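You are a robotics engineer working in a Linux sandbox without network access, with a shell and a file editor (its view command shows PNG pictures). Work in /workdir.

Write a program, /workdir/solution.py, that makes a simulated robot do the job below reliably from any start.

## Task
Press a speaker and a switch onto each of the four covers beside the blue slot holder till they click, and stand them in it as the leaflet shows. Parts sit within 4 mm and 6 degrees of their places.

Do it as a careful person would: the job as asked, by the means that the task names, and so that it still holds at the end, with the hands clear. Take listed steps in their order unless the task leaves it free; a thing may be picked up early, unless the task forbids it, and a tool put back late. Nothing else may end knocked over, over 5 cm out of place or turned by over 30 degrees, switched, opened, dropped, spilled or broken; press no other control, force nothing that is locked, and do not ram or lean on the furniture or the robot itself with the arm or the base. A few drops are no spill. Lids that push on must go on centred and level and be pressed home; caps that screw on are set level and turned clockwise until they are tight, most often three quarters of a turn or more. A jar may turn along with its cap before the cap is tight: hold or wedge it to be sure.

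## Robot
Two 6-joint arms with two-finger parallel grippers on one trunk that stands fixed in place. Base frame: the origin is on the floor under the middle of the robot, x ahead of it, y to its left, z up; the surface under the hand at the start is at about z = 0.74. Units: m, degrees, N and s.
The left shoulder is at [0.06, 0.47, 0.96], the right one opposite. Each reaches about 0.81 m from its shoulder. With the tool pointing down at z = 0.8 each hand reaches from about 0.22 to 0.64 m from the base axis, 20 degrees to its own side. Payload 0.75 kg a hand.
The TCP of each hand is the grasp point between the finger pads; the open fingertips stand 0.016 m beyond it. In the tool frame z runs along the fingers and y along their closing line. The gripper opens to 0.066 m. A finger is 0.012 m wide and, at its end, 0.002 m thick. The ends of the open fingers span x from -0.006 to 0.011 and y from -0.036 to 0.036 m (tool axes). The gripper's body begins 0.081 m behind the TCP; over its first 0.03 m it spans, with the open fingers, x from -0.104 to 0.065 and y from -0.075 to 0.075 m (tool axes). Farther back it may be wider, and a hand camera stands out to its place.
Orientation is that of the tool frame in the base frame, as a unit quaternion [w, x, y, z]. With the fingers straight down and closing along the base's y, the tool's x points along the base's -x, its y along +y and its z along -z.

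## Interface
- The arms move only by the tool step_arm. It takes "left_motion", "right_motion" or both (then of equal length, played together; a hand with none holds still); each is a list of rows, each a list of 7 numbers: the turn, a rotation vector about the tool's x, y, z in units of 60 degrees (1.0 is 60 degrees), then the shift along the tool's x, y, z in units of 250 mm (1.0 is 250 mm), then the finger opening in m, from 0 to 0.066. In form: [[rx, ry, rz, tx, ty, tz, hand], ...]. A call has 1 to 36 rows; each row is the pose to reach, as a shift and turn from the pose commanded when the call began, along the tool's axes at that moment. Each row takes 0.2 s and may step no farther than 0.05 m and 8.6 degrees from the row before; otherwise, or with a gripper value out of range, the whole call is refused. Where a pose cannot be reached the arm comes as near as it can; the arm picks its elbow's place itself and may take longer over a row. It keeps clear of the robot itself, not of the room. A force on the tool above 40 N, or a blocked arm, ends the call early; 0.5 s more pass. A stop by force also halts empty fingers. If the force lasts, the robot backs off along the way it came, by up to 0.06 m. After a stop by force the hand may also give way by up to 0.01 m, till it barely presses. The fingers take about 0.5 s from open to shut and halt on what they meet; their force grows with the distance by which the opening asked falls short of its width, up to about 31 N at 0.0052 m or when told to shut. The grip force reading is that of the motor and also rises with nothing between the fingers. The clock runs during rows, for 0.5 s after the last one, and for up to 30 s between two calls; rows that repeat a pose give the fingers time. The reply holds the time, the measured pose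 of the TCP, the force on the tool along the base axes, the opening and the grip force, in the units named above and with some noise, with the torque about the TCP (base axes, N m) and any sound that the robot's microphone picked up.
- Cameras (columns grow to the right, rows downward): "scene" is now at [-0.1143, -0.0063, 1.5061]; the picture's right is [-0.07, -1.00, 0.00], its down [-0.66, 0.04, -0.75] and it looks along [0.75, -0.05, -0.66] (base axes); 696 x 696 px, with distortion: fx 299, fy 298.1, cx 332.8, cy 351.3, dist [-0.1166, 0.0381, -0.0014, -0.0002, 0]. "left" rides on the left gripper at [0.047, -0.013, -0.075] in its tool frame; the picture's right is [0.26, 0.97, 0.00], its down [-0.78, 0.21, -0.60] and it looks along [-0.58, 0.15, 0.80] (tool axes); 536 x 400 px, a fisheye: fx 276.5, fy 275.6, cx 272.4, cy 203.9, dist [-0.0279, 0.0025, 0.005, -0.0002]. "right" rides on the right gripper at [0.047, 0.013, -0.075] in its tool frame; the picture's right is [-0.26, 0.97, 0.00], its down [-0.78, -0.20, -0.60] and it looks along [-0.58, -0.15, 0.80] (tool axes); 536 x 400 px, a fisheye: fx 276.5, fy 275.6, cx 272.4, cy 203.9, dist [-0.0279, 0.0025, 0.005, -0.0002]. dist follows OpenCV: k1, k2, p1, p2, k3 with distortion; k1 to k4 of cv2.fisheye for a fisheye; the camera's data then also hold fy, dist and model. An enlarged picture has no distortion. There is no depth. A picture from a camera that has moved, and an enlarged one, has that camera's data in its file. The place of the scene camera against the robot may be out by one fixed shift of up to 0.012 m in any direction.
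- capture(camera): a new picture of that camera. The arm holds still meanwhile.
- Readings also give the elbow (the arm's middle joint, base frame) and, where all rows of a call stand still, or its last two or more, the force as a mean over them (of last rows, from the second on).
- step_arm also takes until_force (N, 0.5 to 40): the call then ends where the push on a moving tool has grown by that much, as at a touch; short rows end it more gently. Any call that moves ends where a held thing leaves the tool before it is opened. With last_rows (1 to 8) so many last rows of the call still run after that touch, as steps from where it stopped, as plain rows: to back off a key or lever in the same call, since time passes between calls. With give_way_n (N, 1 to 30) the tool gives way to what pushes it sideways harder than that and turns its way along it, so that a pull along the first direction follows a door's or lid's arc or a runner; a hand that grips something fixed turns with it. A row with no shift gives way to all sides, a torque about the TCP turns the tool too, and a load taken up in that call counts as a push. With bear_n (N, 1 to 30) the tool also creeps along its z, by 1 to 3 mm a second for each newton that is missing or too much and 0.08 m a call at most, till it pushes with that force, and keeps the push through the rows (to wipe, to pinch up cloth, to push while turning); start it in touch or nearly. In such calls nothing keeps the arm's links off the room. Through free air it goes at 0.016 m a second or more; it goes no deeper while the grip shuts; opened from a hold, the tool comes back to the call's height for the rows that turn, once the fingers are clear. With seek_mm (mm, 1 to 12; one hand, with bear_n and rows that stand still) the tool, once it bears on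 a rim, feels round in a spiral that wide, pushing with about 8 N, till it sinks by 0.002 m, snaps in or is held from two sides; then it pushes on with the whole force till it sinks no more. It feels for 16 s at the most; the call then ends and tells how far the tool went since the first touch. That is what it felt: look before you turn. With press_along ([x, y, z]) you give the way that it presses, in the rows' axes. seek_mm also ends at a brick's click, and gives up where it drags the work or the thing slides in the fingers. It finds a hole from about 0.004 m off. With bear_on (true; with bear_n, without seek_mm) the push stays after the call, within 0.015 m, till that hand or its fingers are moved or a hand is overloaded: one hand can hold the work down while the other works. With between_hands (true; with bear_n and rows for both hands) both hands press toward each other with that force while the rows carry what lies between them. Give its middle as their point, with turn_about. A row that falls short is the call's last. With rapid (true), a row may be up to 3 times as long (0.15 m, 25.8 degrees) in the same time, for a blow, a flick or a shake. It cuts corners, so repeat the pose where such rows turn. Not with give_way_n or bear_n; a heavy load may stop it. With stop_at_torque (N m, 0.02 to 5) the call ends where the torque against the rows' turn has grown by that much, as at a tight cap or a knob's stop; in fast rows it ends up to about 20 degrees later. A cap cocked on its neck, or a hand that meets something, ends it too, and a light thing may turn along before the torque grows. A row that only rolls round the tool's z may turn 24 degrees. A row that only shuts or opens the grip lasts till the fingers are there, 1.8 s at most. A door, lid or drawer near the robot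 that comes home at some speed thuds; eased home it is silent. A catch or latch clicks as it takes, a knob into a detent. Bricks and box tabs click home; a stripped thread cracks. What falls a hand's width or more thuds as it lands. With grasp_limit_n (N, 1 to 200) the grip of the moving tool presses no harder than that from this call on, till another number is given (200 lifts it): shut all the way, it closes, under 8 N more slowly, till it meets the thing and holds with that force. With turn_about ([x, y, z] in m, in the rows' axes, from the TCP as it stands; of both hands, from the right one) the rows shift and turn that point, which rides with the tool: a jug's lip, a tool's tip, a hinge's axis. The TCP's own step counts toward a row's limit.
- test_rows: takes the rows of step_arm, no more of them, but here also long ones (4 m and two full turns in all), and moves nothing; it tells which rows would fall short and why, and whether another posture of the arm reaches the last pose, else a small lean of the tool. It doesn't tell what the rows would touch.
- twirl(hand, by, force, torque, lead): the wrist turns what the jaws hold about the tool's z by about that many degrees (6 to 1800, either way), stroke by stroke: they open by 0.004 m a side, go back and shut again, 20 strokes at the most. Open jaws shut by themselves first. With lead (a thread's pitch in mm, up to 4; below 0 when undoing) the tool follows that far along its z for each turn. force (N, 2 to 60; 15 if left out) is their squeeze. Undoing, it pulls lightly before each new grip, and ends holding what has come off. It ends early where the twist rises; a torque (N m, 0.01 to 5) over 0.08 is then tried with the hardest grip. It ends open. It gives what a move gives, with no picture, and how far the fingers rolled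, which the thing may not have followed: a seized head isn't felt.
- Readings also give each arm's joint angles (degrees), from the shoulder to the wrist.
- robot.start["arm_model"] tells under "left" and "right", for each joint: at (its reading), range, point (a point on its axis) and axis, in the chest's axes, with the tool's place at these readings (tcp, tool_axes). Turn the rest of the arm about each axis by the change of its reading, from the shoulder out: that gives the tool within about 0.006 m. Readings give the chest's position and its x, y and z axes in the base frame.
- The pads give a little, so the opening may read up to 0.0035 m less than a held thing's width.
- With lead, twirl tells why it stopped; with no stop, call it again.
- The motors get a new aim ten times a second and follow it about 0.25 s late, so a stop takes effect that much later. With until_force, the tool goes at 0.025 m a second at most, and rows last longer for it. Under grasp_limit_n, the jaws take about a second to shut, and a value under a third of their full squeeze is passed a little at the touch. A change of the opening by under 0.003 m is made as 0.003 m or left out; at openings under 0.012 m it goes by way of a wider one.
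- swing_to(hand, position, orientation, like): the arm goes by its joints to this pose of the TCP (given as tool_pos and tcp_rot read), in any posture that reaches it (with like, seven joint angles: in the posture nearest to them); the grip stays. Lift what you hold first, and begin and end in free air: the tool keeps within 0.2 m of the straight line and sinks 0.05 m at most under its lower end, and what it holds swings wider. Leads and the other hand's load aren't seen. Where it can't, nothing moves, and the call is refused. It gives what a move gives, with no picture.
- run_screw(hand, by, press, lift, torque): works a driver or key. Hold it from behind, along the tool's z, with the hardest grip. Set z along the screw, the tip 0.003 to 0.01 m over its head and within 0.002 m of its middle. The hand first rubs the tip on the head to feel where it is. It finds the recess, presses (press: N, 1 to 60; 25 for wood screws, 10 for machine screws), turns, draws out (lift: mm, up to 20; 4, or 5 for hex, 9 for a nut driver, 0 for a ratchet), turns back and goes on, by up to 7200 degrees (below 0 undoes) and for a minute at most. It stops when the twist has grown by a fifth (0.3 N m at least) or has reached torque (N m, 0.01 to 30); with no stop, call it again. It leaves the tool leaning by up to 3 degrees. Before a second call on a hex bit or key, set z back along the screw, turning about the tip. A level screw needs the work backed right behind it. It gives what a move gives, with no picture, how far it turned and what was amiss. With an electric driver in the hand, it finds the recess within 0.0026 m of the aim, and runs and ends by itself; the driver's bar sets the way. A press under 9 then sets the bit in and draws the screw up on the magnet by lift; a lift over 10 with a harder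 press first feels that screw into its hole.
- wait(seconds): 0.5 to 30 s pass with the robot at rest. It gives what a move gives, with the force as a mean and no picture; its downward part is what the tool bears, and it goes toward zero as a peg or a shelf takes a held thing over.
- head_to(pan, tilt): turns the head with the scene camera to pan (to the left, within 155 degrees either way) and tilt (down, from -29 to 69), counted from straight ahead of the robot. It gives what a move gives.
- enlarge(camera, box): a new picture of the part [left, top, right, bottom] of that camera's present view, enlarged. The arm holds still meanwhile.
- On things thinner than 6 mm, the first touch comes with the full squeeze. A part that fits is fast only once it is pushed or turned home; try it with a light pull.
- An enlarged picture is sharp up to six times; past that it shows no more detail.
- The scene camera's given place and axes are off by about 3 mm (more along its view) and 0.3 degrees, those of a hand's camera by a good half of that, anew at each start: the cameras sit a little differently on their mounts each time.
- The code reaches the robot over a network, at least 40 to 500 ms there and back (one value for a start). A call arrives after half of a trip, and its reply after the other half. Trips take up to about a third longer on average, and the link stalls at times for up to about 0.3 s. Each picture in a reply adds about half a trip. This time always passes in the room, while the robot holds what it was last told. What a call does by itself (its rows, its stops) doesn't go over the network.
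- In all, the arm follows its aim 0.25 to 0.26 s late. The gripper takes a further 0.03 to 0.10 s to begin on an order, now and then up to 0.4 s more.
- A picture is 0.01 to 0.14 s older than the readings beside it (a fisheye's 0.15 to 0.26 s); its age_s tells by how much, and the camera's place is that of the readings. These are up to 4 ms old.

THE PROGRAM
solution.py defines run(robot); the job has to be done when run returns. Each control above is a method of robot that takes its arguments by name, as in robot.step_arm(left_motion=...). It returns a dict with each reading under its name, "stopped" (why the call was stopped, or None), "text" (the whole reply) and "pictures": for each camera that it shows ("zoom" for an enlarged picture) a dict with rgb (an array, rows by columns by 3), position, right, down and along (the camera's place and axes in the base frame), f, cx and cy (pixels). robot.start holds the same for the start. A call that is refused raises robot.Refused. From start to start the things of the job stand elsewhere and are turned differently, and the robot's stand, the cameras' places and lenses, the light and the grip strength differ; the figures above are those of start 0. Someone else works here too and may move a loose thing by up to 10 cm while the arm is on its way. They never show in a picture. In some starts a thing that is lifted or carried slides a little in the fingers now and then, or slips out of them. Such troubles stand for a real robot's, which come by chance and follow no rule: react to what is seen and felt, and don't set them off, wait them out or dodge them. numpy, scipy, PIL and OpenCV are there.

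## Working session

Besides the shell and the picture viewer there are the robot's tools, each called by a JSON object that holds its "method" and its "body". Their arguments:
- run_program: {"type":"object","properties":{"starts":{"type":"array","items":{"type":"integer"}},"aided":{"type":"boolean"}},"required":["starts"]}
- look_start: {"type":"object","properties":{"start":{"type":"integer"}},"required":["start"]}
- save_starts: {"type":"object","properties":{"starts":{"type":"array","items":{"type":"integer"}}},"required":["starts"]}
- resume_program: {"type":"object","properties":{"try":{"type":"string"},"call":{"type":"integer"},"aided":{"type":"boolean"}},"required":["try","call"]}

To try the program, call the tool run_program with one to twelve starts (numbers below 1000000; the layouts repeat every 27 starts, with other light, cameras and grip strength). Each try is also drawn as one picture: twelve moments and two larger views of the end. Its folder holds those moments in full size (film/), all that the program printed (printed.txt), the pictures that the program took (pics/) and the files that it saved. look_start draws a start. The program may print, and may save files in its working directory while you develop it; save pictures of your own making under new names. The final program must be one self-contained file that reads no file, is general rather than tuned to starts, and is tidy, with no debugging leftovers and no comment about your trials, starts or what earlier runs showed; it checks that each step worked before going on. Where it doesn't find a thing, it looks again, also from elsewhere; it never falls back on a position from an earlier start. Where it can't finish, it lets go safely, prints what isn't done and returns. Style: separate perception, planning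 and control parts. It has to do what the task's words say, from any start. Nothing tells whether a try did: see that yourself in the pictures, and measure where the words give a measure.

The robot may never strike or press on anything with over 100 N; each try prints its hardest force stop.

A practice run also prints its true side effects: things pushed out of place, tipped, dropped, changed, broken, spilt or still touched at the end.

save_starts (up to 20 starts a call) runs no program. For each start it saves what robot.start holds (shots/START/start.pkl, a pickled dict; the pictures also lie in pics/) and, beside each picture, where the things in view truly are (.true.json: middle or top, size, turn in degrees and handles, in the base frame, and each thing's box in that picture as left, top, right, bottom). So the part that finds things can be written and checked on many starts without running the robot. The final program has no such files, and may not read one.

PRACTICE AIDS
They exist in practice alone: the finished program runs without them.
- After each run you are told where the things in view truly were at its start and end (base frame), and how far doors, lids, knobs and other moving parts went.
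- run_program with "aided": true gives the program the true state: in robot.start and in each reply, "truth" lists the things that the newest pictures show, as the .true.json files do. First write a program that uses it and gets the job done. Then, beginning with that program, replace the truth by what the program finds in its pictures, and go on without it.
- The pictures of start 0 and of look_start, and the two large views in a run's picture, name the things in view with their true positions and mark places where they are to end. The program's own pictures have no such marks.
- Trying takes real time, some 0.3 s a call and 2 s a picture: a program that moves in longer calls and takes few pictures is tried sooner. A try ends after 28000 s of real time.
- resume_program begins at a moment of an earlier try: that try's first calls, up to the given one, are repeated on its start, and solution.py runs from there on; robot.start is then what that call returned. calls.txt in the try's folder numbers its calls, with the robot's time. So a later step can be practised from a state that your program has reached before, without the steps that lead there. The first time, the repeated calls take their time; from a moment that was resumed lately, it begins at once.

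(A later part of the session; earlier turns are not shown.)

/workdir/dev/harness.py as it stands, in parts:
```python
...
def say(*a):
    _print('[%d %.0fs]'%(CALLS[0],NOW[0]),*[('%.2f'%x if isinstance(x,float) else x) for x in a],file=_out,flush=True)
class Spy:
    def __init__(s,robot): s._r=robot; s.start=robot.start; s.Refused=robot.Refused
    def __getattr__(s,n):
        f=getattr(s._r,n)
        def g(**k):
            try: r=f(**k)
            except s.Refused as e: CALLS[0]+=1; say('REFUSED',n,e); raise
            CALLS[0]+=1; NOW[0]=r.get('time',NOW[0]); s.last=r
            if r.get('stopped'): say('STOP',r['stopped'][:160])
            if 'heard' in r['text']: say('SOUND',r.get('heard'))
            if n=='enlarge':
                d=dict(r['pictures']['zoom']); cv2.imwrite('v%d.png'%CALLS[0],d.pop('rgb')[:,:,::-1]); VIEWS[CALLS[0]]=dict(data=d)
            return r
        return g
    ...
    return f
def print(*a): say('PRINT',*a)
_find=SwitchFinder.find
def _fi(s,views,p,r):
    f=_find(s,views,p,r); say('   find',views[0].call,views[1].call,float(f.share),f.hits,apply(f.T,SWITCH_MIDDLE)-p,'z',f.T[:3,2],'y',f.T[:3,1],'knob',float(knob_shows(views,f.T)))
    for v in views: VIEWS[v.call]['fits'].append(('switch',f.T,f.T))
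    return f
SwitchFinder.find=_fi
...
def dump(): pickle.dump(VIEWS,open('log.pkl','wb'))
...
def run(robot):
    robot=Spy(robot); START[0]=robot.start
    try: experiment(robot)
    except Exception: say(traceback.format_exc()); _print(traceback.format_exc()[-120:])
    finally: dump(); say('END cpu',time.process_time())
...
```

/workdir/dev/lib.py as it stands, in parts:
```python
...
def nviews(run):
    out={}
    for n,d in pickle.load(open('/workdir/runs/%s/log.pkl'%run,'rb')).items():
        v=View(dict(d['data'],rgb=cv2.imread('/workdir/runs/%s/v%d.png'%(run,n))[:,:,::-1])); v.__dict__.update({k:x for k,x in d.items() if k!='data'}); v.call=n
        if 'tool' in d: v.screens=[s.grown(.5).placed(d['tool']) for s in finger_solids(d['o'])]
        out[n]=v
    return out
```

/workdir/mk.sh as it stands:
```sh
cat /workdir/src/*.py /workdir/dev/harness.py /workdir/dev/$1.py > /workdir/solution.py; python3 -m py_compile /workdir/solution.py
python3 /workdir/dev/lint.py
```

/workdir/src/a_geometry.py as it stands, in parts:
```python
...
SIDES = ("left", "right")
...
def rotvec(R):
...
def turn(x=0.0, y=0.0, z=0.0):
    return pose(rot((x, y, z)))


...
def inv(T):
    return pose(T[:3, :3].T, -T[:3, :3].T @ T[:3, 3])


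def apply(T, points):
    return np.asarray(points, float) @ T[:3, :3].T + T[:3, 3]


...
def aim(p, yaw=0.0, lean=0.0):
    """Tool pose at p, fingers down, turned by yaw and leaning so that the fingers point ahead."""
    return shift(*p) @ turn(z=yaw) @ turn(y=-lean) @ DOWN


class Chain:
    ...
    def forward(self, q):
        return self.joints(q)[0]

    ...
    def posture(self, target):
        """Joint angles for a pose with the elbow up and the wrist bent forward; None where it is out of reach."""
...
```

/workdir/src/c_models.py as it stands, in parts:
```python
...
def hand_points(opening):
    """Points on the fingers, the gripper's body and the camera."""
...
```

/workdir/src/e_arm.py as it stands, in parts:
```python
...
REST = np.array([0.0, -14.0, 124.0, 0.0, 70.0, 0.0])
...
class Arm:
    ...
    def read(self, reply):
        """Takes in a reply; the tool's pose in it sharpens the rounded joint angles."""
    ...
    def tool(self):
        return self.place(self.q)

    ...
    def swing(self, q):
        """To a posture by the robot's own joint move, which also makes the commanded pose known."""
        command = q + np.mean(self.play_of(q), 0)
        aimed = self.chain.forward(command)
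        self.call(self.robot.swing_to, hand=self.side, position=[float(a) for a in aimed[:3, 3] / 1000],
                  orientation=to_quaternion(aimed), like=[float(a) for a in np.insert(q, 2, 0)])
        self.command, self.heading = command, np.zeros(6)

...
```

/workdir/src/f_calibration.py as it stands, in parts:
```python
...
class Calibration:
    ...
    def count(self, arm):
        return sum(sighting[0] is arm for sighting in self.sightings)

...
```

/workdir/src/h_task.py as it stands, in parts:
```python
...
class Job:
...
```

```bash
cd /workdir && cat src/b_vision.py; cat dev/l.sh dev/v.py dev/sum.py dev/lib.py
```

```text
# ======================================================================================
# Perception, part 1: cameras and the fitting of edge models to pictures.
# ======================================================================================

class View:
    """A picture with its lens and the pose T of its camera."""

    def __init__(self, data):
        self.rgb = np.asarray(data["rgb"], np.float32)[..., :3]
        self.f = np.array([data["f"], data.get("fy", data["f"])], float)
        self.c = np.array([data["cx"], data["cy"]], float) - 0.5
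        self.lens = data.get("model")
        self.dist = np.array(data.get("dist", []), float)
        axes = square_up(np.array([data["right"], data["down"], data["along"]]).T)
        self.T = pose(axes, 1000 * np.array(data["position"], float))
        self.screens = []

    @property
    def eye(self):
        return self.T[:3, 3]

    def pixels(self, points):
        X = apply(inv(self.T), points)
        if self.lens == "fisheye":
            r = np.hypot(X[..., 0], X[..., 1]) + 1e-9
            t = np.arctan2(r, X[..., 2])
            xy = X[..., :2] * (t * np.polyval(np.r_[self.dist[::-1], 1], t * t) / r)[..., None]
        else:
            xy = X[..., :2] / np.maximum(X[..., 2:], 0.1)
            if self.dist.any():
                k1, k2, p1, p2, k3 = self.dist
                x, y = xy[..., 0], xy[..., 1]
                r2 = x * x + y * y
                g = 1 + r2 * (k1 + r2 * (k2 + r2 * k3))
                xy = np.stack([x * g + 2 * p1 * x * y + p2 * (r2 + 2 * x * x),
                               y * g + p1 * (r2 + 2 * y * y) + 2 * p2 * x * y], -1)
        return xy * self.f + self.c

    def rays(self, pixels):
        """Directions through the pixels of a picture without distortion."""
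        xy = (np.asarray(pixels, float) - self.c) / self.f
        return unit(np.concatenate([xy, np.ones_like(xy[..., :1])], -1)) @ self.T[:3, :3].T

    def on_level(self, pixels, z):
        rays = self.rays(pixels)
        return self.eye + rays * (z - self.eye[2]) / rays[..., 2:]

    def shows(self, points, border=3):
        """Which points lie in the picture with none of the screens before them."""
        uv = self.pixels(points)
        seen = ((uv > border) & (uv < np.array(self.rgb.shape[1::-1]) - 1 - border)).all(-1)
        seen &= apply(inv(self.T), points)[..., 2] > 5
        for screen in self.screens:
            seen &= ~screen.hides(self.eye, points)
        return seen

    def colours(self, pixels):
        return np.stack([sample(self.rgb[..., k], pixels) for k in range(3)], -1)

    def rectified(self, T, xs, ys):
        """The picture as it lies on the xy plane of the pose T."""
        grid = np.stack(np.broadcast_arrays(xs[None, :], ys[:, None], 0.0), -1)
        uv = self.pixels(apply(T, grid)).astype(np.float32)
        return cv2.remap(self.rgb, uv[..., 0], uv[..., 1], cv2.INTER_LINEAR)


def sample(image, pixels):
    return map_coordinates(image, [pixels[..., 1], pixels[..., 0]], order=1, mode="nearest")


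class Solid:
    """A convex body: all points with normals . point <= offsets."""

    def __init__(self, normals, offsets):
        self.normals, self.offsets = np.asarray(normals, float), np.asarray(offsets, float)

    @staticmethod
    def box(low, high):
        return Solid(np.vstack([np.eye(3), -np.eye(3)]), np.r_[high, -np.asarray(low, float)])

    @staticmethod
    def disc(centre, radius, z0, z1):
        normals = circle((0, 0, 0), 1.0, 16)[0]
        return Solid(np.vstack([normals, [0, 0, 1], [0, 0, -1]]), np.r_[normals[:, :2] @ centre + radius, z1, -z0])

    def placed(self, T):
        normals = self.normals @ T[:3, :3].T
        return Solid(normals, self.offsets + normals @ T[:3, 3])

    def grown(self, by):
        return Solid(self.normals, self.offsets + by * np.linalg.norm(self.normals, axis=1))

    def distance(self, points):
        return ((points @ self.normals.T - self.offsets) / np.linalg.norm(self.normals, axis=1)).max(-1)

    def span(self, eye, directions):
        """Where the rays enter and leave the body, in lengths of their directions."""
        speed = directions @ self.normals.T
        t = (self.offsets - self.normals @ eye) / np.where(np.abs(speed) < 1e-9, 1e-9, speed)
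        return np.where(speed <= -1e-9, t, 0).max(-1), np.where(speed > -1e-9, t, 1e9).min(-1)

    def hides(self, eye, points):
        enter, leave = self.span(eye, points - eye)
        return enter < np.minimum(leave, 1)


def segment(a, b, spacing):
    a, b = np.asarray(a, float), np.asarray(b, float)
    n = max(1, round(np.linalg.norm(b - a) / spacing))
    return a + (b - a) * ((np.arange(n) + 0.5) / n)[:, None], np.tile(unit(b - a), (n, 1))


def circle(centre, radius, n, start=0.0, end=360.0):
    a = np.radians(start + (end - start) * (np.arange(n) + 0.5) / n)
    return (centre + radius * np.c_[np.cos(a), np.sin(a), 0 * a],
            np.c_[-np.sin(a), np.cos(a), 0 * a] * np.sign(end - start))


def join(parts):
    return tuple(np.vstack(column) for column in zip(*parts))


def distinct(points, tangents, eye, spacing):
    """The edge points that neither run toward the eye nor fall on another edge as seen from there."""
    axes = facing(eye)[:3, :2] @ (1, 1j)
    at, along = points @ axes * np.linalg.norm(eye) / np.linalg.norm(points - eye, axis=1), tangents @ axes
    kept = np.flatnonzero(np.abs(along) > 0.3)
    at, length, along = at[kept], np.abs(along[kept]), along[kept] / np.abs(along[kept])
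    apart = (at[None] - at[:, None]) / along[:, None]
    same = ((np.abs(apart.imag) < 0.3 * spacing) & (np.abs(apart.real) < 0.6 * spacing * length[:, None])
            & (np.abs((along[None] / along[:, None]).imag) < 0.5))
    kept = kept[~np.triu(same, 1).any(0)]
    return points[kept], tangents[kept]


def greenness(rgb):
    return rgb[..., 1:2] - 0.75 * rgb[..., 0:1]


def blueness(rgb):
    return 200 * (rgb[..., 2:3] - rgb[..., 1:2]) / (rgb[..., 2:3] + rgb[..., 1:2] + 10)


def brightness(rgb):
    return rgb.mean(-1, keepdims=True)


def strongest_colour(rgb):
    return rgb.max(-1, keepdims=True)


def colour(rgb):
    return rgb / np.sqrt(3)


def find_edges(view, points, tangents, reach, offset, channel=colour, polarity=0, least=4.0):
    """Looks across each model edge for the strongest step in the picture.

    Polarity +1 asks for a rise toward the outside of an outline that runs anticlockwise.
    Gives the pixels found, the directions across the edges, and the steps (0 where none).
    """
    uv = view.pixels(points) + offset
    along = unit(view.pixels(points + 0.05 * tangents) + offset - uv)
    across = np.c_[-along[:, 1], along[:, 0]]
    steps = np.arange(-reach - 3, reach + 3.01, 0.5)
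    lines = uv[:, None] + steps[:, None] * across[:, None]
    profile = channel(np.mean([view.colours(lines + s * along[:, None]) for s in (-1.3, 0, 1.3)], 0))
    slope = 2 * gaussian_filter1d(profile, 2, axis=1, order=1, mode="nearest")
    slope = polarity * slope[..., 0] if polarity else np.linalg.norm(slope, axis=-1)
    peaks = (slope[:, 6:-6] >= slope[:, 5:-7]) & (slope[:, 6:-6] >= slope[:, 7:-5])
    merit = np.sqrt(np.maximum(slope[:, 6:-6], 0)) * peaks * (1 - 0.6 * (steps[6:-6] / reach) ** 2)
    rows, best = np.arange(len(uv)), merit.argmax(1) + 6
    a, b, c = (slope[rows, best + k] for k in (-1, 0, 1))
    found = steps[best] + 0.25 * np.clip((a - c) / np.minimum(a - 2 * b + c, -1e-9), -1, 1)
    return uv + found[:, None] * across, across, b * (merit.max(1) > 0) * (b > least)


def edge_directions(image, faint=3.0):
    """The direction across the edge at each pixel, as a complex number of twice the angle and of length 0 to 1."""
    gx, gy = (cv2.Sobel(np.float32(image), cv2.CV_32F, *d, scale=0.125) for d in ((1, 0), (0, 1)))
    doubled = np.atleast_3d((gx + 1j * gy) ** 2).sum(-1)
    return np.complex64(doubled / (np.abs(doubled) + faint ** 2))


class EdgeMap:
    """The directions of a view's edges, blurred to `grain` pixels, for sliding a model over them."""

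    def __init__(self, view, grain, channel=colour):
        self.view, self.grain = view, max(1.0, grain)
        image = channel(cv2.GaussianBlur(view.rgb, (0, 0), 0.5 * self.grain))
        self.directions = edge_directions(cv2.resize(image, None, fx=1 / self.grain, fy=1 / self.grain))

    def agreement(self, model, T, poses):
        """How well the model's edges, as seen at the pose T, agree with the picture at each of the poses."""
        view, directions = self.view, np.pad(self.directions, 1)
        points, tangents = join([group[:2] for group in model(apply(inv(T), view.eye))])
        seen = view.shows(apply(T, points))
        uv, ahead = (view.pixels(np.einsum("nij,kj->nki", poses[:, :3, :3], p[seen]) + poses[:, None, :3, 3])
                     for p in (points, points + 0.05 * tangents))
        u, v = np.moveaxis(np.int32((uv + 0.5) / self.grain + 1), -1, 0)
        found = directions[np.clip(v, 0, directions.shape[0] - 1), np.clip(u, 0, directions.shape[1] - 1)]
        return -((unit(ahead - uv) @ (1, -1j)) ** 2 * found).real.sum(1)

    def slide(self, model, T, reach):
        """Shifts the pose across the line of sight by up to `reach` mm to where the model's edges agree best.

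        Gives the agreement (1 at the most) and that pose.
        """
        view = self.view
        points, tangents = join([group[:2] for group in model(apply(inv(T), view.eye))])
        points, tangents = apply(T, points), tangents @ T[:3, :3].T
        seen = view.shows(points)
        if seen.sum() < 10:
            return 0.0, T
        uv = view.pixels(points[seen])
        along = unit(view.pixels(points[seen] + 0.05 * tangents[seen]) - uv) @ (1, 1j)
        scale = view.f[0] / self.grain / apply(inv(view.T), T[:3, 3])[2]
        n = int(np.ceil(reach * scale))
        windows = sliding_window_view(np.pad(self.directions, n + 1), (2 * n + 1, 2 * n + 1))
        u, v = np.int32((uv + 0.5) / self.grain + 1).T
        scores = -np.tensordot(np.complex64(along.conj() ** 2), windows[v, u], 1).real / len(u)
        row, column = np.unravel_index(scores.argmax(), scores.shape)
        return float(scores.max()), shift(*view.T[:3, :2] @ (column - n, row - n) / scale) @ T


def facing(direction):
    """A turn that takes z to the direction."""
    z = unit(np.asarray(direction, float))
    x = unit(np.cross((0.01, 0.02, 1) if abs(z[2]) < 0.9 else (1, 0, 0), z))
    return pose(np.c_[x, np.cross(z, x), z])


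class Templates:
    """The edges of a small model as seen from all sides, for finding it however it lies."""

    def __init__(self, model, middle, radius, grain, sides=220, rolls=32):
        self.grain, self.half = grain, int(radius / grain) + 1
        self.poses, cells, values = [], [], []
        for k in range(sides):
            z, a = (2 * k + 1) / sides - 1, 2.39996 * k
            side = inv(facing((np.sqrt(1 - z * z) * np.cos(a), np.sqrt(1 - z * z) * np.sin(a), z))) @ shift(*-middle)
            points, tangents = join([group[:2] for group in model(apply(inv(side), (0, 0, -140)))])
            points, tangents = apply(side, points)[:, :2] @ (1, 1j), (tangents @ side[:3, :3].T)[:, :2] @ (1, 1j)
            weights = -(tangents.conj() / (np.abs(tangents) + 1e-6)) ** 2 * np.abs(tangents)
            weights /= np.abs(weights).sum() ** 0.6 * 100 ** 0.4
            for roll in np.arange(rolls) * 360 / rolls:
                spin = np.exp(1j * np.radians(roll))
                at = np.round(points * spin / grain) + self.half * (1 + 1j)
                self.poses.append(turn(z=roll) @ side)
                cells.append(np.int32(at.imag * (2 * self.half + 1) + at.real))
                values.append(np.complex64(weights / spin ** 2))
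        self.matrix = csr_matrix((np.concatenate(values), np.concatenate(cells), np.cumsum([0, *map(len, cells)])),
                                 (len(cells), (2 * self.half + 1) ** 2))

    def search(self, view, point, reach, count):
        """The likeliest poses whose middle lies within `reach` mm of the point, unlike one another."""
        n, plane = int(reach / self.grain), shift(*point) @ facing(point - view.eye)
        fine = np.arange(-3 * (n + self.half) - 1, 3 * (n + self.half) + 2) * self.grain / 3
        image = cv2.GaussianBlur(colour(view.rectified(plane, fine, fine)), (0, 0), 1.2)[1::3, 1::3]
        windows = sliding_window_view(edge_directions(image), (2 * n + 1, 2 * n + 1)).reshape(-1, (2 * n + 1) ** 2)
        scores = (self.matrix @ windows).real
        rows, columns = self.grain * (np.array(np.divmod(scores.argmax(1), 2 * n + 1)) - n)
        return unlike((plane @ shift(columns[k], rows[k]) @ self.poses[k]
                       for k in np.argsort(-scores.max(1))[:40 * count]), count, (3, 22))


class Matches:
    """Edges of a model at the pose T, matched to one view.

    A model is a function of the eye's place that gives groups of
    (points, tangents, channel, polarity, least step), all in the model's frame.
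    """

    def __init__(self, view, model, T, reach, offset):
        self.view, self.looked = view, 0
        found = [(np.zeros((0, 3)), np.zeros((0, 2)), np.zeros((0, 2)))]
        for points, tangents, *how in model(apply(inv(T), view.eye)):
            seen = view.shows(apply(T, points))
            if seen.any():
                pixels, across, steps = find_edges(view, apply(T, points[seen]), tangents[seen] @ T[:3, :3].T,
                                                   reach, offset, *how)
                found.append((points[seen][steps > 0], pixels[steps > 0], across[steps > 0]))
                self.looked += seen.sum()
        self.points, self.pixels, self.across = join(found)

    def errors(self, T, offset):
        return ((self.view.pixels(apply(T, self.points)) + offset - self.pixels) * self.across).sum(1)


class Fit:
    """The pose T that brings a model's edges onto those in the views.

    `slack` tells how far the pose may lie from the guess, in mm along and degrees about the model's
    axes; `reaches` are the widths of the searches, and `play` how far each view may be off, in pixels.
    """

    def __init__(self, views, model, guess, slack, reaches, play=0.0):
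        slack = np.asarray(slack, float)
        x = np.zeros(6 + 2 * len(views))
        for reach in reaches:
            offsets = play * x[6:].reshape(-1, 2)
            self.matches = [Matches(view, model, guess @ step(x[:6] * slack), reach, offset)
                            for view, offset in zip(views, offsets)]

            def errors(x):
                T = guess @ step(x[:6] * slack)
                return np.concatenate([m.errors(T, play * own) for m, own in zip(self.matches, x[6:].reshape(-1, 2))])

            scale = max(0.3, reach / 5)
            for _ in range(4):
                e = errors(x)
                J = np.stack([(errors(x + 1e-3 * d) - e) * 1e3 for d in np.eye(len(x))], 1)
                weights = 1 / (scale ** 2 + e ** 2) / 4
                normal = J.T @ (J * weights[:, None]) + np.eye(len(x))
                x = x - np.linalg.solve(normal, J.T @ (e * weights) + x)
        self.T, self.offsets = guess @ step(x[:6] * slack), play * x[6:].reshape(-1, 2)
        self.hits = int((np.abs(errors(x)) < 0.7).sum())
        self.share = self.hits / max(1, sum(m.looked for m in self.matches))
        self.covariance = np.linalg.inv(normal)[:6, :6] * np.outer(slack, slack)


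# usage: l.sh RUN from to [all]
awk -v a=$2 -v b=$3 '{n=substr($1,2)+0; if(n>=a&&n<=b) print}' /workdir/runs/$1/log.txt | if [ -z "$4" ]; then grep -v "nudge\|  go \|kept\|SOUND snap\|it sank"; else cat; fi | sed 's/  */ /g; s/silver power //; s/green safe //; s/bare safe //' | cut -c1-${W:-150}
exec(open('/workdir/dev/lib.py').read())
V=nviews(sys.argv[1]); a=sys.argv[2]; size=int(sys.argv[3]) if len(sys.argv)>3 else 320
N=[n for n in V if int(a.split('-')[0])<=n<=int(a.split('-')[1])] if '-' in a else [int(x) for x in a.split(',')]
ims=[]
for n in N:
    v=V[n]; im=bright(v.rgb,1.5)
    for m,T,g in v.fits[-2:]: overlay(v,globals()[m],T,im=im,r=int(10*696/size))
    ims.append(label(cv2.resize(im,(size,size),interpolation=cv2.INTER_AREA),'%d %s'%(n,v.h)))
save(ims,min(len(ims),1600//size))
import sys,glob,re,json
for d in sorted(glob.glob('/workdir/runs/%s_start*'%sys.argv[1]),key=lambda d:int(d.split('start')[-1])):
    L=open(d+'/log.txt').read().split('\n'); print('==',d.split('/')[-1],L[-2][:40])
    for i,l in enumerate(L):
        if re.search(r'PRINT|Traceback|Error|REFUSED|STOP (?!.*it sank and bears)|SOUND (?!snap)|press \w+ False|NONE|SLIDE_STANDING l|SET_DOWN [lr]|DRAG_COVER [c]|-> \((clear|put)',l): print('  ',l[:170])
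    print('   stand err',*[l.split('->')[1].split()[0] for l in L if 'MEASURE_STANDING ->' in l])
import pickle,glob,json,sys,os,time
for _f in sorted(glob.glob('/workdir/src/*.py')): exec(compile(open(_f).read(),_f,'exec'))
np.set_printoptions(precision=2,suppress=True,linewidth=220)
def plot(series,w=400,h=300,title=''):
    im=np.full((h,w,3),255,np.uint8); X=np.concatenate([s[0] for s in series]);Y=np.concatenate([s[1] for s in series])
    x0,x1,y0,y1=X.min(),X.max()+1e-9,Y.min(),Y.max()+1e-9
    for k,(x,y) in enumerate(series):
        P=np.c_[10+(np.array(x)-x0)/(x1-x0)*(w-20),h-10-(np.array(y)-y0)/(y1-y0)*(h-35)].astype(np.int32); c=[(200,0,0),(0,130,0),(0,0,220),(0,0,0),(200,120,0),(150,0,150)][k%6]
        cv2.polylines(im,[P],False,c,1,cv2.LINE_AA)
        for p in P: cv2.circle(im,tuple(p),2,c,-1)
    cv2.putText(im,'%s x %.2f..%.2f y %.2f..%.2f'%(title,x0,x1,y0,y1),(5,15),0,0.45,(0,0,0)); return im
def save(ims,cols=3,f='/tmp/m.png',size=None):
    if size: ims=[cv2.resize(i,(size,i.shape[0]*size//i.shape[1]),interpolation=cv2.INTER_AREA) for i in ims]
    h=max(i.shape[0] for i in ims); w=max(i.shape[1] for i in ims); cols=min(cols,len(ims))
    W=np.zeros((h*((len(ims)+cols-1)//cols),w*cols,3),np.uint8)
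    for k,i in enumerate(ims): W[k//cols*h:k//cols*h+i.shape[0],k%cols*w:k%cols*w+i.shape[1]]=i
    cv2.imwrite(f,W[:,:,::-1])
def bright(rgb,g=1.8): return (255*np.clip(rgb/255.*g,0,1)**.7).astype(np.uint8)
def dots(im,pts,col=(255,0,0),scale=1,r=10):
    for p in pts:
        if np.all(abs(p)<3000): cv2.circle(im,tuple(int(x) for x in ((p+.5)*scale-.5)*16),r,col,-1,cv2.LINE_AA,4)
    return im
def picture(f):
    d=json.load(open(f[:-4]+'.json')); d['rgb']=cv2.imread(f)[:,:,::-1].copy(); return d
def views(run):
    LOG,V=pickle.load(open('/workdir/runs/%s/log.pkl'%run,'rb')); out={}
    F=[f for f in sorted(glob.glob('/workdir/runs/%s/pics/*_zoom.png'%run)) if json.load(open(f[:-4]+'.json'))['position'][2]<1.4]
    for (n,d),f in zip(V.items(),F[-len(V):]):
        v=View(picture(f)); v.T=d['T']; v.__dict__.update(tool=d['tool'],o=d['o'],h=d['h'],p=d['p'],q=d['q']); v.screens=[s.grown(.5).placed(d['tool']) for s in finger_solids(d['o'])]; out[n]=v
    return out
def overlay(v,model,T,g=1.2,col=(255,0,0),im=None,r=9):
    im=bright(v.rgb,g) if im is None else im
    for P,*_ in model(apply(inv(T),v.eye)):
        P=apply(T,P); dots(im,v.pixels(P[v.shows(P)]),col,r=r)
    return im
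def label(im,t): cv2.putText(im,str(t),(4,16),0,.55,(255,255,0),2); return im
def nviews(run):
    out={}
    for n,d in pickle.load(open('/workdir/runs/%s/log.pkl'%run,'rb')).items():
        v=View(dict(d['data'],rgb=cv2.imread('/workdir/runs/%s/v%d.png'%(run,n))[:,:,::-1])); v.__dict__.update({k:x for k,x in d.items() if k!='data'}); v.call=n
        if 'tool' in d: v.screens=[s.grown(.5).placed(d['tool']) for s in finger_solids(d['o'])]
        out[n]=v
    return out
```

```bash
cd /workdir && python3 - <<'E'
import re
s=open('dev/harness.py').read()
s=s.replace("""            CALLS[0]+=1; NOW[0]=r.get('time',NOW[0]); s.last=r
""","""            CALLS[0]+=1; NOW[0]=r.get('time',NOW[0]); s.last=r
            if T0[0] is None: T0[0]=NOW[0]
            if NOW[0]-T0[0]>LIMIT['time']: raise Abort('time')
""")
s=s.replace("class Spy:","class Abort(BaseException): pass\nT0=[None]; LIMIT=dict(time=1150,troubles=4,set_downs=4); COUNT=dict(troubles=0,set_downs=0)\ndef count(k):\n    COUNT[k]+=1\n    if COUNT[k]>LIMIT[k]: raise Abort(k)\nclass Spy:")
s=s.replace("def print(*a): say('PRINT',*a)","def print(*a):\n    say('PRINT',*a)\n    if 'Trying' in a[0]: count('troubles')\n_sd=Job.set_down\ndef _sd2(s,*a): count('set_downs'); return _sd(s,*a)\nJob.set_down=_sd2")
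s=s.replace("    except Exception: say(traceback","    except Abort as e: say('PRINT ABORT',str(e))\n    except Exception: say(traceback")
open('dev/harness.py','w').write(s)
E
sh dev/l.sh 033_start1 330 357 all
```

```text
[330 578s] TRUE switch [297. 98. 743.] -163.00 90 [0.74, 0.747]
[331 581s] go left [294. 95. 797.] err [-1.7 0.1 -1.4] [0. 0.2 0.1] q [ 58. 32. 97. -1. 52. -46.]
[332 581s] TRUE switch [297. 98. 743.] -163.00 90 [0.74, 0.747]
[332 581s] find 330 332 0.66 381 [ 2.3 -0.59 -4.07] z [-0.97 -0.24 0.03] y [-0.24 0.97 0. ] knob 1.81
[332 581s] FIND_KNOB switch<[299. 98.4 740.8] 10> 1.81
[332 581s] EXAMINE -> True cpu 10.1
[332 581s] plan_picking -> None cpu 0.2
[332 581s] EXAMINE glint<[331.2 139.5 745. ] 0>
[333 594s] go left [334. 139. 797.] err [ 0.9 -0.2 1.7] [ 0. -0.1 -0.2] q [ 50. 30. 100. -1. 51. 23.]
[334 594s] TRUE switch [333. 141. 747.] -151.00 136 [0.738, 0.755]
[335 597s] go left [331. 136. 797.] err [-1.4 -0.3 -0.2] [-0. 0. 0.1] q [ 51. 30. 100. -1. 50. -46.]
[336 597s] TRUE switch [333. 141. 747.] -151.00 136 [0.738, 0.755]
[336 597s] find 334 336 0.66 412 [0.49 0.75 0.18] z [-0.58 -0.36 -0.73] y [-0.5 0.86 -0.03] knob 1.14
[336 597s] FIND_KNOB switch<[333.4 141.3 747.4] -151> 1.14
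[336 597s] EXAMINE -> True cpu 10.2
[336 597s] plan_picking -> (8.94 left G(w26.8 o35 t109 c3.3) hand over) cpu 0.3
[336 597s] COME_TO left switch<[333.4 141.3 747.4] -151> G(w26.8 o35 t109 c3.3)
[337 611s] go left [306. 139. 789.] err [ 1.5 -4.8 13.7] [-1.8 -0.6 -0.1] q [ 66. 24. 117. -51. 37. -43.]
[338 611s] TRUE switch [333. 141. 747.] -151.00 136 [0.738, 0.755]
[338 611s] fit 338 switch 0.75 228 off [ 0.1 -0.9 -0.2 0.5 0.2 0.6]
[339 613s] go left [318. 139. 769.] err [-0. -6.2 21.1] [-2.1 -0.7 0.2] q [ 65. 27. 116. -54. 35. -39.]
[340 613s] TRUE switch [333. 141. 747.] -151.00 136 [0.738, 0.755]
[340 613s] fit 340 switch 0.80 202 off [ 0.2 0.7 0.2 -0.1 -0.1 -0.1]
[341 616s] go left [320. 139. 763.] err [-0.1 -8.4 25.7] [-2.7 -1. 0. ] q [ 65. 27. 116. -55. 34. -39.]
[342 617s] nudge left [-9.9 8.2 -8.2] left [-10.2 8.3 -7.8] F [-1.7 5.2 2.9]
[343 618s] nudge left [-10. 8.3 -8.2] left [-10.2 8.5 -8.1] F [-2.1 4.3 3.2]
[344 619s] nudge left [-10.1 8.5 -8.2] left [-10.2 8.7 -8.2] F [-2.1 4. 3. ]
[345 620s] nudge left [-10.1 8.7 -8.3] left [-10.3 8.6 -8.2] F [-1.5 3. 2.5]
[346 621s] nudge left [-10.2 8.6 -8.3] left [-10.4 8.8 -8.3] F [-1.1 3.9 1.8]
[347 622s] nudge left [-10.3 8.8 -8.4] left [-10.4 8.9 -8.4] F [-1.9 2.6 2.3]
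[348 624s] nudge left [-10.4 8.9 -8.4] left [-10.4 9. -8.4] F [-1.1 2.9 1.6]
[349 625s] nudge left [-10.4 9. -8.4] left [-10.5 9.1 -8.3] F [-0.8 2.5 3. ]
[350 626s] nudge left [-10.4 9.1 -8.4] left [-10.5 9.1 -8.4] F [-1.9 1.6 1.1]
[351 627s] nudge left [-10.5 9.1 -8.5] left [-10.4 9.4 -8.5] F [-1.5 1.9 2.4]
[352 628s] nudge left [-10.4 9.4 -8.4] left [-10.4 9.4 -8.4] F [-0.4 1.8 1.7]
[353 629s] nudge left [-10.4 9.4 -8.4] left [-10.5 9.4 -8.3] F [-0.8 1.9 1.8]
[354 630s] nudge left [-10.4 9.4 -8.4] left [-10.4 9.4 -8.4] F [-1.1 2.1 2.4]
[355 631s] nudge left [-10.4 9.4 -8.4] left [-10.4 9.4 -8.4] F [-0.4 1.6 2.4]
[356 632s] nudge left [-10.4 9.4 -8.4] left [-10.5 9.5 -8.3] F [0. 1.1 2.4]
[356 632s] TAKE left switch<[333.3 141.1 747.5] -151> G(w26.8 o35 t109 c3.3) 15
[357 635s] grip left (0, 15) -> 0.00
```

```bash
cd /workdir && python3 dev/v.py 033_start1 338,340,376,378 400; ls runs/033_start1 | grep -v '^v\|^k' | head -20
```

```text
calls.txt
film
film.png
log.pkl
log.txt
pics
printed.txt
solution.py
```

View /tmp/m.png

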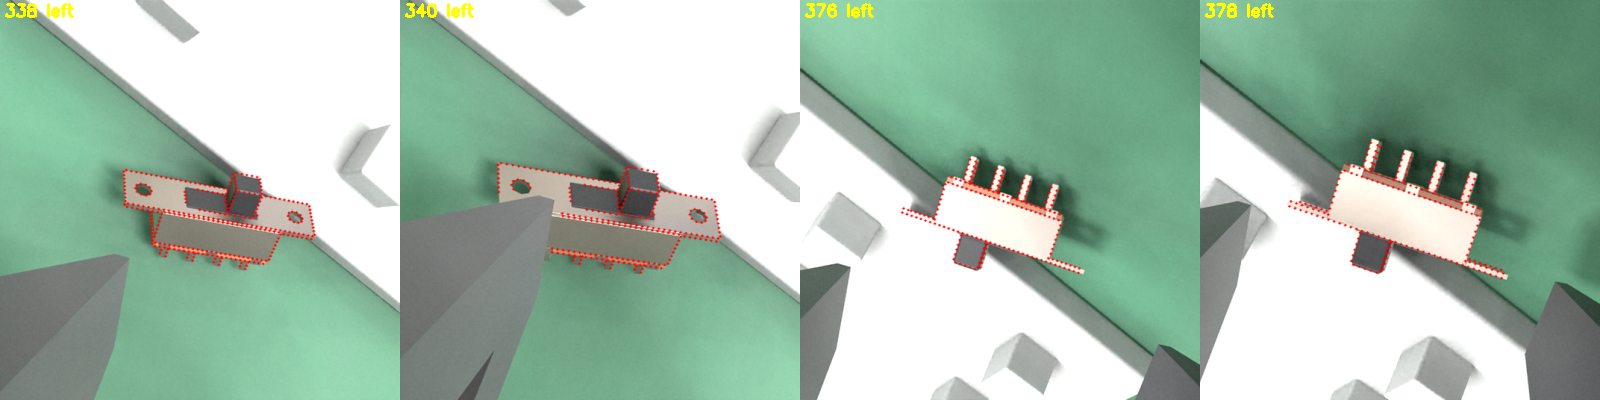

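```bash
cd /workdir && grep -n "^ *\(337\|339\|341\|342\)\b" runs/033_start1/calls.txt | cut -c1-600; head -3 runs/033_start1/calls.txt | cut -c1-300; sh dev/l.sh 033_start1 357 432 all | grep -v nudge
```

```text
337:337 611.0 s step_arm
339:339 613.3 s step_arm
341:341 615.6 s step_arm
342:342 616.8 s step_arm
1 1.3 s head_to
2 1.6 s capture
3 5.3 s swing_to
[357 635s] grip left (0, 15) -> 0.00
[358 636s] grip left (35,) -> 35.10
[359 638s] go left [306. 132. 813.] err [ 124.5 -154.3 50.9] [-2. -0.2 -0.5] q [ 61. 48. 58. -31. 59. -75.]
[359 638s] PRINT Trying again: the left hand missed a switch.
[359 638s] RECOVER
[360 639s] grip left (40,) -> 39.90
[361 641s] go left [411. -19. 894.] err [ 48.9 -44.2 9.8] [-2.3 -1.8 0.4] q [ 60. 66. 15. -27. 78. -86.]
[363 646s] go left [329. 469. 960.] err [-1.5 -0.3 0.4] [-0.1 -0.1 -0.1] q [ -0. -14. 124. 0. 70. -0.]
[364 647s] kept k364 advance
[366 647s] SURVEY 2 ['speaker'] (cover<[594.8 -72.3 740. ] -10> cover<[356.6 -43.9 740. ] 89>) (board<[383.2 110.5 740. ] -86>) speakers [299. -7. 762
[366 647s] plan_next_cover -> (bring cover<[356.6 -43.9 740. ] 89> <[356.6 -43.9 740. ] 89> None None) cpu 0.2
[366 647s] kept k366 fit_part
[366 647s] FIT_PART cover<[356.6 -43.9 740. ] 89> switch
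[366 647s] EXAMINE glint<[293.8 98.4 745. ] 0>
[367 652s] go left [297. 97. 797.] err [0.1 1.6 0.1] [ 0. -0.1 0. ] q [57. 31. 97. -1. 52. 23.]
[368 652s] TRUE switch [297. 98. 743.] -163.00 90 [0.74, 0.747]
[369 655s] go left [294. 95. 797.] err [ 0.2 -0.8 0. ] [ 0. -0.1 0.2] q [ 58. 32. 97. -1. 52. -46.]
[370 655s] TRUE switch [297. 98. 743.] -163.00 90 [0.74, 0.747]
[370 655s] find 368 370 0.65 370 [ 2.37 -0.46 -4.11] z [-0.97 -0.24 0.04] y [-0.24 0.97 0. ] knob 1.59
[370 655s] FIND_KNOB switch<[299.1 98.6 740.8] 7> 1.59
[370 655s] EXAMINE -> True cpu 7.3
[370 655s] plan_picking -> None cpu 0.2
[370 655s] EXAMINE glint<[331.1 139.7 745. ] 0>
[371 666s] go left [334. 139. 797.] err [ 0.1 -1. 1.8] [-0.1 -0.1 -0.2] q [ 50. 30. 100. -1. 51. 23.]
[372 666s] TRUE switch [333. 141. 747.] -151.00 136 [0.738, 0.755]
[373 669s] go left [331. 137. 797.] err [-1.5 -0.5 -0.5] [-0.1 0.2 0.2] q [ 51. 30. 100. -1. 50. -46.]
[374 669s] TRUE switch [333. 141. 747.] -151.00 136 [0.738, 0.755]
[374 669s] find 372 374 0.70 436 [0.54 0.49 0.36] z [-0.59 -0.36 -0.72] y [-0.51 0.86 -0.02] knob 1.34
[374 669s] FIND_KNOB switch<[333.4 141.2 747.5] -150> 1.34
[374 669s] EXAMINE -> True cpu 9.5
[374 669s] plan_picking -> (9.85 left G(w26.8 o35 t109 c3.3) hand over) cpu 0.3
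[374 669s] COME_TO left switch<[333.4 141.2 747.5] -150> G(w26.8 o35 t109 c3.3)
[375 684s] go left [311. 142. 793.] err [-0.7 -0.7 -0.2] [-0.3 -0.1 -0.1] q [ 65. 26. 117. -50. 37. 136.]
[376 684s] TRUE switch [333. 141. 747.] -151.00 136 [0.738, 0.755]
[376 684s] fit 376 switch 0.81 155 off [-2.7 -0.6 -0.6 0.1 -0.3 1. ]
[377 687s] go left [325. 143. 770.] err [0.1 0.1 0.4] [0.1 0.2 0.1] q [ 63. 29. 116. -55. 34. 140.]
[378 687s] TRUE switch [333. 141. 747.] -151.00 136 [0.738, 0.755]
[378 687s] fit 378 switch 0.55 109 off [ 1.3 0.5 0.2 0. -0.9 0.5]
[379 689s] go left [326. 143. 766.] err [-0.1 -0.6 1.2] [-0.1 0.1 -0. ] q [ 63. 30. 116. -58. 33. 142.]
[384 694s] TAKE left switch<[334.5 141.8 746.9] -152> G(w26.8 o35 t109 c3.3) 15
[385 696s] grip left (0, 15) -> 14.10
[386 698s] grip left (35,) -> 35.10
[387 700s] go left [313. 145. 788.] err [ 0.8 -3.3 2. ] [-0.5 -0. 0.1] q [ 65. 26. 118. -55. 36. 141.]
[387 700s] PRINT Trying again: the left hand missed a switch.
[387 700s] RECOVER
[388 701s] grip left (40,) -> 39.90
[389 703s] go left [295. 142. 820.] err [ 1. -2.6 2.4] [-0.5 -0.1 0.2] q [ 68. 20. 119. -50. 40. 137.]
[391 707s] go left [329. 469. 960.] err [0.2 0.8 0.9] [ 0.1 -0.1 0.3] q [ -0. -14. 124. -0. 70. 0.]
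[392 708s] kept k392 advance
[394 708s] SURVEY 2 ['speaker'] (cover<[594.8 -72.2 740. ] -10> cover<[356.6 -43.9 740. ] 89>) (board<[386.4 109.5 740. ] -87>) speakers [299. -7. 762
[394 708s] plan_next_cover -> (bring cover<[356.6 -43.9 740. ] 89> <[356.6 -43.9 740. ] 89> None None) cpu 0.3
[394 708s] kept k394 fit_part
[394 708s] FIT_PART cover<[356.6 -43.9 740. ] 89> switch
[394 708s] EXAMINE glint<[293.8 98.4 745. ] 0>
[395 715s] go left [297. 97. 797.] err [-1.3 -0.9 0. ] [ 0.1 -0.1 0.1] q [58. 32. 97. -1. 52. 24.]
[396 715s] TRUE switch [297. 98. 743.] -163.00 90 [0.74, 0.747]
[397 718s] go left [294. 95. 797.] err [ 0.8 -2.4 -0. ] [-0.2 -0.2 -0.1] q [ 58. 32. 97. -1. 52. -46.]
[398 718s] TRUE switch [297. 98. 743.] -163.00 90 [0.74, 0.747]
[398 718s] find 396 398 0.65 367 [ 2.39 -0.5 -3.34] z [-0.97 -0.24 0.06] y [-0.24 0.97 0.01] knob 1.62
[398 718s] FIND_KNOB switch<[299.1 98.6 741.5] 8> 1.62
[398 718s] EXAMINE -> True cpu 10.2
[398 718s] plan_picking -> (5.11 left G(w26.8 o35 t89 c1.8) hand over) cpu 0.3
[398 718s] COME_TO left switch<[299.1 98.6 741.5] 8> G(w26.8 o35 t89 c1.8)
[399 731s] go left [305. 100. 791.] err [ 0.7 -0.6 -0.6] [ 0.1 0.1 -0.1] q [55. 34. 95. 2. 54. 70.]
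[400 731s] TRUE switch [297. 98. 743.] -163.00 90 [0.74, 0.747]
[400 731s] fit 400 switch 0.78 235 off [ 0.3 0.6 0.3 -0.7 -3.4 0.6]
[401 734s] go left [301. 100. 768.] err [ 0.1 0.1 -0.1] [ 0.1 0.3 -0. ] q [57. 35. 97. -1. 48. 73.]
[402 734s] TRUE switch [297. 98. 743.] -163.00 90 [0.74, 0.747]
[402 734s] fit 402 switch 0.69 201 off [ 0.1 -0.1 -0.4 0.2 0.4 0.4]
[403 736s] go left [302. 100. 762.] err [ 0.3 0.3 -0.1] [-0.1 0.2 -0.1] q [56. 36. 98. -0. 46. 72.]
[406 738s] TAKE left switch<[299. 99.2 741.9] 87> G(w26.8 o35 t89 c1.8) 15
[407 740s] grip left (0, 15) -> 26.70
[408 742s] go left [301. 100. 801.] err [ 0.6 -1.7 0.6] [-0.3 -0.3 -0.1] q [57. 31. 97. -1. 51. 73.]
[409 742s] TRUE switch [297. 97. 791.] 105.00 90 [0.786, 0.796]
[409 742s] fit 409 switch 0.73 209 off [ 3.2 0.1 0.1 -3. -0.4 5.5]
[409 742s] HAND_OVER left <[370. 25. 790.] 97> G(w6 o20 t0 c0.0)
[410 745s] go left [370. 36. 796.] err [-0.1 0.2 0.5] [-0. -0.1 -0.2] q [ 43. 37. 102. 77. 31. 73.]
[411 745s] TRUE switch [373. 24. 794.] 98.00 45 [0.786, 0.803]
[411 745s] fit 411 switch 0.68 196 off [-0.3 0.1 -0. 0.4 1.7 -0.1]
[411 745s] COME_TO right switch<[369.8 25.1 790.2] 97> G(w6 o20 t0 c0.0)
[412 749s] go right [373. -11. 828.] err [-2. 0.1 0.5] [-0.3 0.1 0.5] q [47. 36. 94. 60. 33. -7.]
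[413 749s] TRUE switch [373. 25. 793.] 98.00 46 [0.784, 0.801]
[413 749s] fit 413 switch 0.53 158 off [ 1.8 1.3 -0.6 1.4 -2.8 -0.4]
[414 752s] go right [373. 7. 811.] err [-1. -0.4 -1.2] [-0.2 -0.1 -0. ] q [ 47. 41. 91. 67. 33. -13.]
[415 752s] TRUE switch [373. 25. 792.] 98.00 46 [0.784, 0.8]
[415 752s] fit 415 switch 0.45 128 off [-0.1 0.3 0.1 0.3 -0. -0.1]
[416 754s] go right [372. 11. 806.] err [-0.3 -1.3 -2.4] [-0.4 -0.2 0. ] q [ 48. 42. 90. 67. 34. -13.]
[419 757s] grip right (0, 200) -> 6.00
[420 758s] grip left (38,) -> 37.50
[421 760s] go left [370. 70. 825.] err [1.8 0.4 1.9] [-0.4 -0.6 -0.1] q [ 40. 30. 108. 74. 34. 73.]
[422 764s] go left [329. 469. 960.] err [0.6 0.6 0.2] [-0.1 -0.3 0.3] q [ -0. -14. 124. 0. 70. 0.]
[423 765s] HAND_OVER -> right cpu 0.5
[424 769s] go right [352. 1. 807.] err [-0. 0.9 1.1] [0.1 0. 0.2] q [59. 52. 56. -3. 72. 62.]
[425 769s] TRUE switch [352. 1. 791.] 90.00 3 [0.783, 0.799]
[425 769s] fit 425 switch 0.56 51 off [ -0.4 -0.5 -0.8 -22. 2.8 0.5]
[426 769s] TRUE cover [359. -44. 749.] 90.00 0 [0.74, 0.759]
[426 769s] fit 426 lying_cover 0.77 86 off [ 1.1 0.5 0.7 -0. -0. -0.1]
[426 769s] PRINT Trying again: the right arm cannot reach [374. 2. 786.].
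[426 769s] RECOVER
[427 772s] go right [352. 2. 828.] err [-0.1 0.9 0.7] [ 0.2 -0.3 -0. ] q [59. 50. 55. -4. 74. 62.]
[429 773s] TRUE switch [352. 2. 812.] 90.00 3 [0.804, 0.82]
[429 773s] fit 429 switch 0.28 22 off [ -0.2 0.6 0.6 -15.8 1.6 -0.7]
[429 773s] SET_DOWN right
[429 773s] LAY right <[ 472. -100. 745.] -90> 15.00
[430 778s] go right [ 462. -100. 806.] err [-1. 0.6 0.2] [ 0.1 0.2 -0.1] q [ 50. 42. 78. -28. 50. -113.]
[431 781s] go right [ 463. -100. 766.] err [-3.2 -2.3 -2.1] [-0.4 0.6 0.1] q [ 50. 47. 79. -30. 46. -110.]
```

```bash
cd /workdir && ls runs/033_start1/film | head -20; cat runs/033_start1/printed.txt | head -20 | cut -c1-300; cat > /tmp/a.py <<'E'
exec(open('/workdir/dev/lib.py').read())
V=nviews('033_start1')
for n in (338,340,376,378):
    v=V[n]; P=apply(v.tool,hand_points(35)); k=np.argsort(P[:,0])[:3]; print(n,v.q.round(),v.tool[:3,:3].round(2).tolist(),P[k].round(), hand_points(35)[k])
E
python3 /tmp/a.py
```

```text
00_0s.png
01_88s.png
02_190s.png
03_316s.png
04_611s.png
05_957s.png
06_1314s.png
07_1809s.png
08_2475s.png
09_2899s.png
10_3384s.png
11_3769s.png
338 [ 66.  24. 117. -51.  37. -43.] [[0.76, 0.41, 0.5], [0.47, -0.88, -0.01], [0.44, 0.24, -0.86]] [[126. 121. 894.]
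 [141. 121. 869.]
 [142. 152. 835.]] [[-104.  -40. -170.]
 [-104.  -40. -140.]
 [-104.  -75. -111.]]
340 [ 65.  27. 116. -54.  35. -39.] [[0.76, 0.41, 0.51], [0.49, -0.87, -0.02], [0.44, 0.26, -0.86]] [[136. 121. 880.]
 [152. 121. 854.]
 [152. 150. 820.]] [[-104.  -40. -170.]
 [-104.  -40. -140.]
 [-104.  -75. -111.]]
376 [ 65.  26. 117. -50.  37. 136.] [[-0.77, -0.41, 0.49], [-0.46, 0.89, 0.02], [-0.44, -0.22, -0.87]] [[161. 143. 903.]
 [175. 175. 844.]
 [175. 144. 877.]] [[  65.   40. -170.]
 [  65.   75. -111.]
 [  65.   40. -140.]]
378 [ 63.  29. 116. -55.  34. 140.] [[-0.77, -0.4, 0.5], [-0.46, 0.89, 0.01], [-0.45, -0.22, -0.87]] [[174. 147. 880.]
 [189. 147. 854.]
 [190. 179. 821.]] [[  65.   40. -170.]
 [  65.   40. -140.]
 [  65.   75. -111.]]
```

View /workdir/runs/033_start1/film.png

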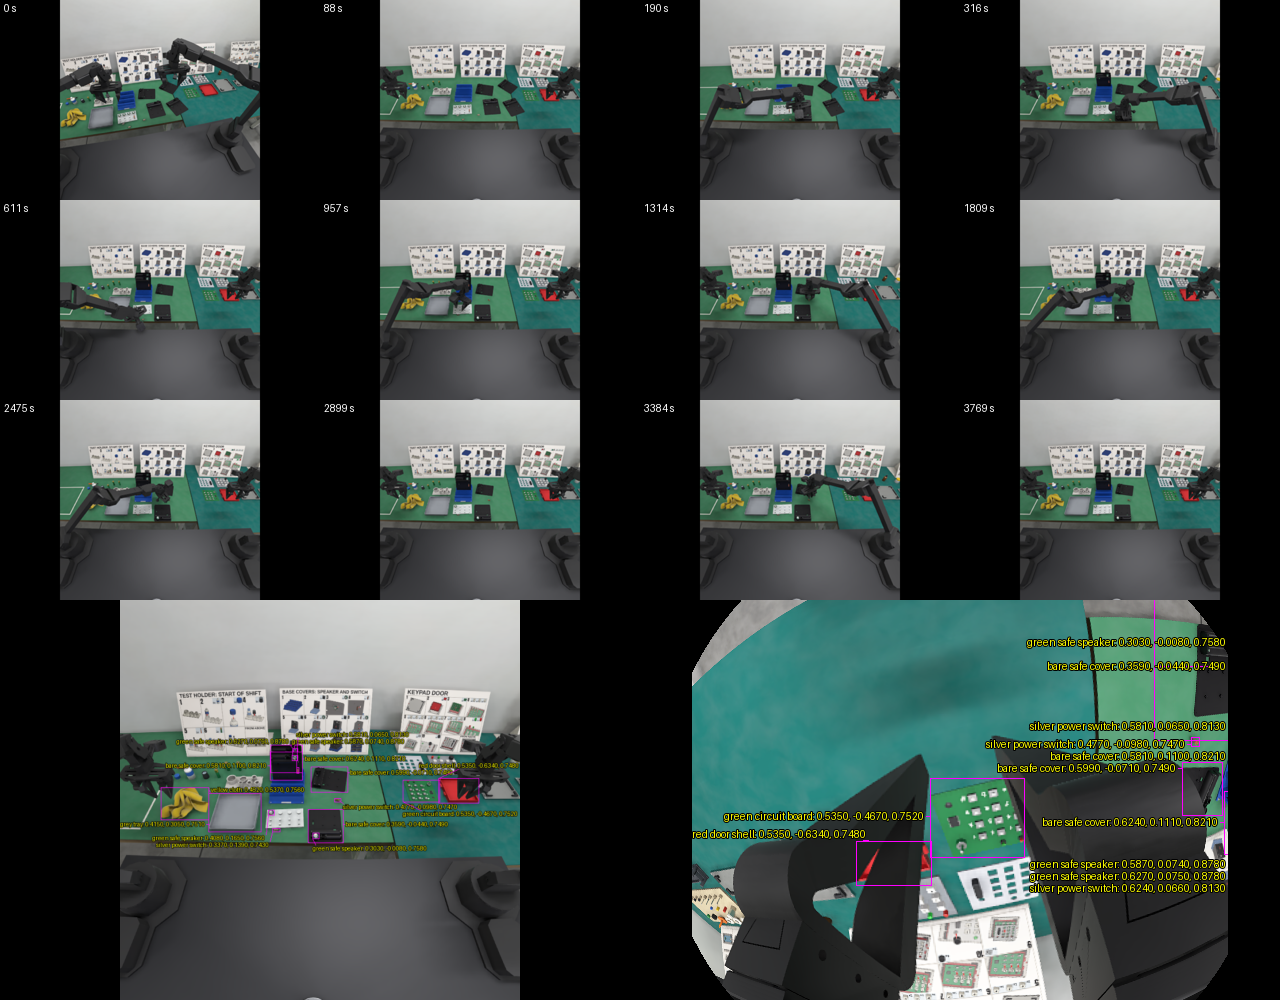

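```bash
cd /workdir && cat > dev/x22.py <<'E'
def experiment(robot):
    out=[]
    for side in SIDES:
        arm=Arm(robot,side); arm.swing(REST)
        q0=arm.posture(aim((380,arm.sign*120,900),0,0)); arm.swing(q0)
        origin=inv(arm.chain.forward(arm.command)); first=True
        rng=np.random.default_rng(1); n=0
        while n<(40 if side=='left' else 14):
            y=rng.uniform(-60,300)*arm.sign; z=rng.uniform(760,860); lean=rng.uniform(0,45); yaw=rng.uniform(-40,40); roll=rng.uniform(-100,100)
            def P(x): return aim((x,y,z),yaw,lean)@turn(z=roll)
            xs=np.arange(420,150,-10.)
            xs=[x for x in xs if arm.posture(P(x)) is not None]
            if len(xs)<8: continue
            n+=1
            rows=[[float(a) for a in np.r_[rotvec(T)/60,T[:3,3]/250,0.035]] for T in [origin@P(x) for x in xs]]
            try: r=robot.test_rows(**{side+'_motion':rows})
            except robot.Refused as e: continue
            if n<4: say(r['text'][:700], list(r.keys()))
            out.append((side,[P(x) for x in xs],{k:v for k,v in r.items() if k!='pictures'}))
        arm.swing(REST)
    pickle.dump(out,open('probe.pkl','wb'))
E
sh mk.sh x22
```

```text
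no attribute part size 991
no attribute part shape 992
```

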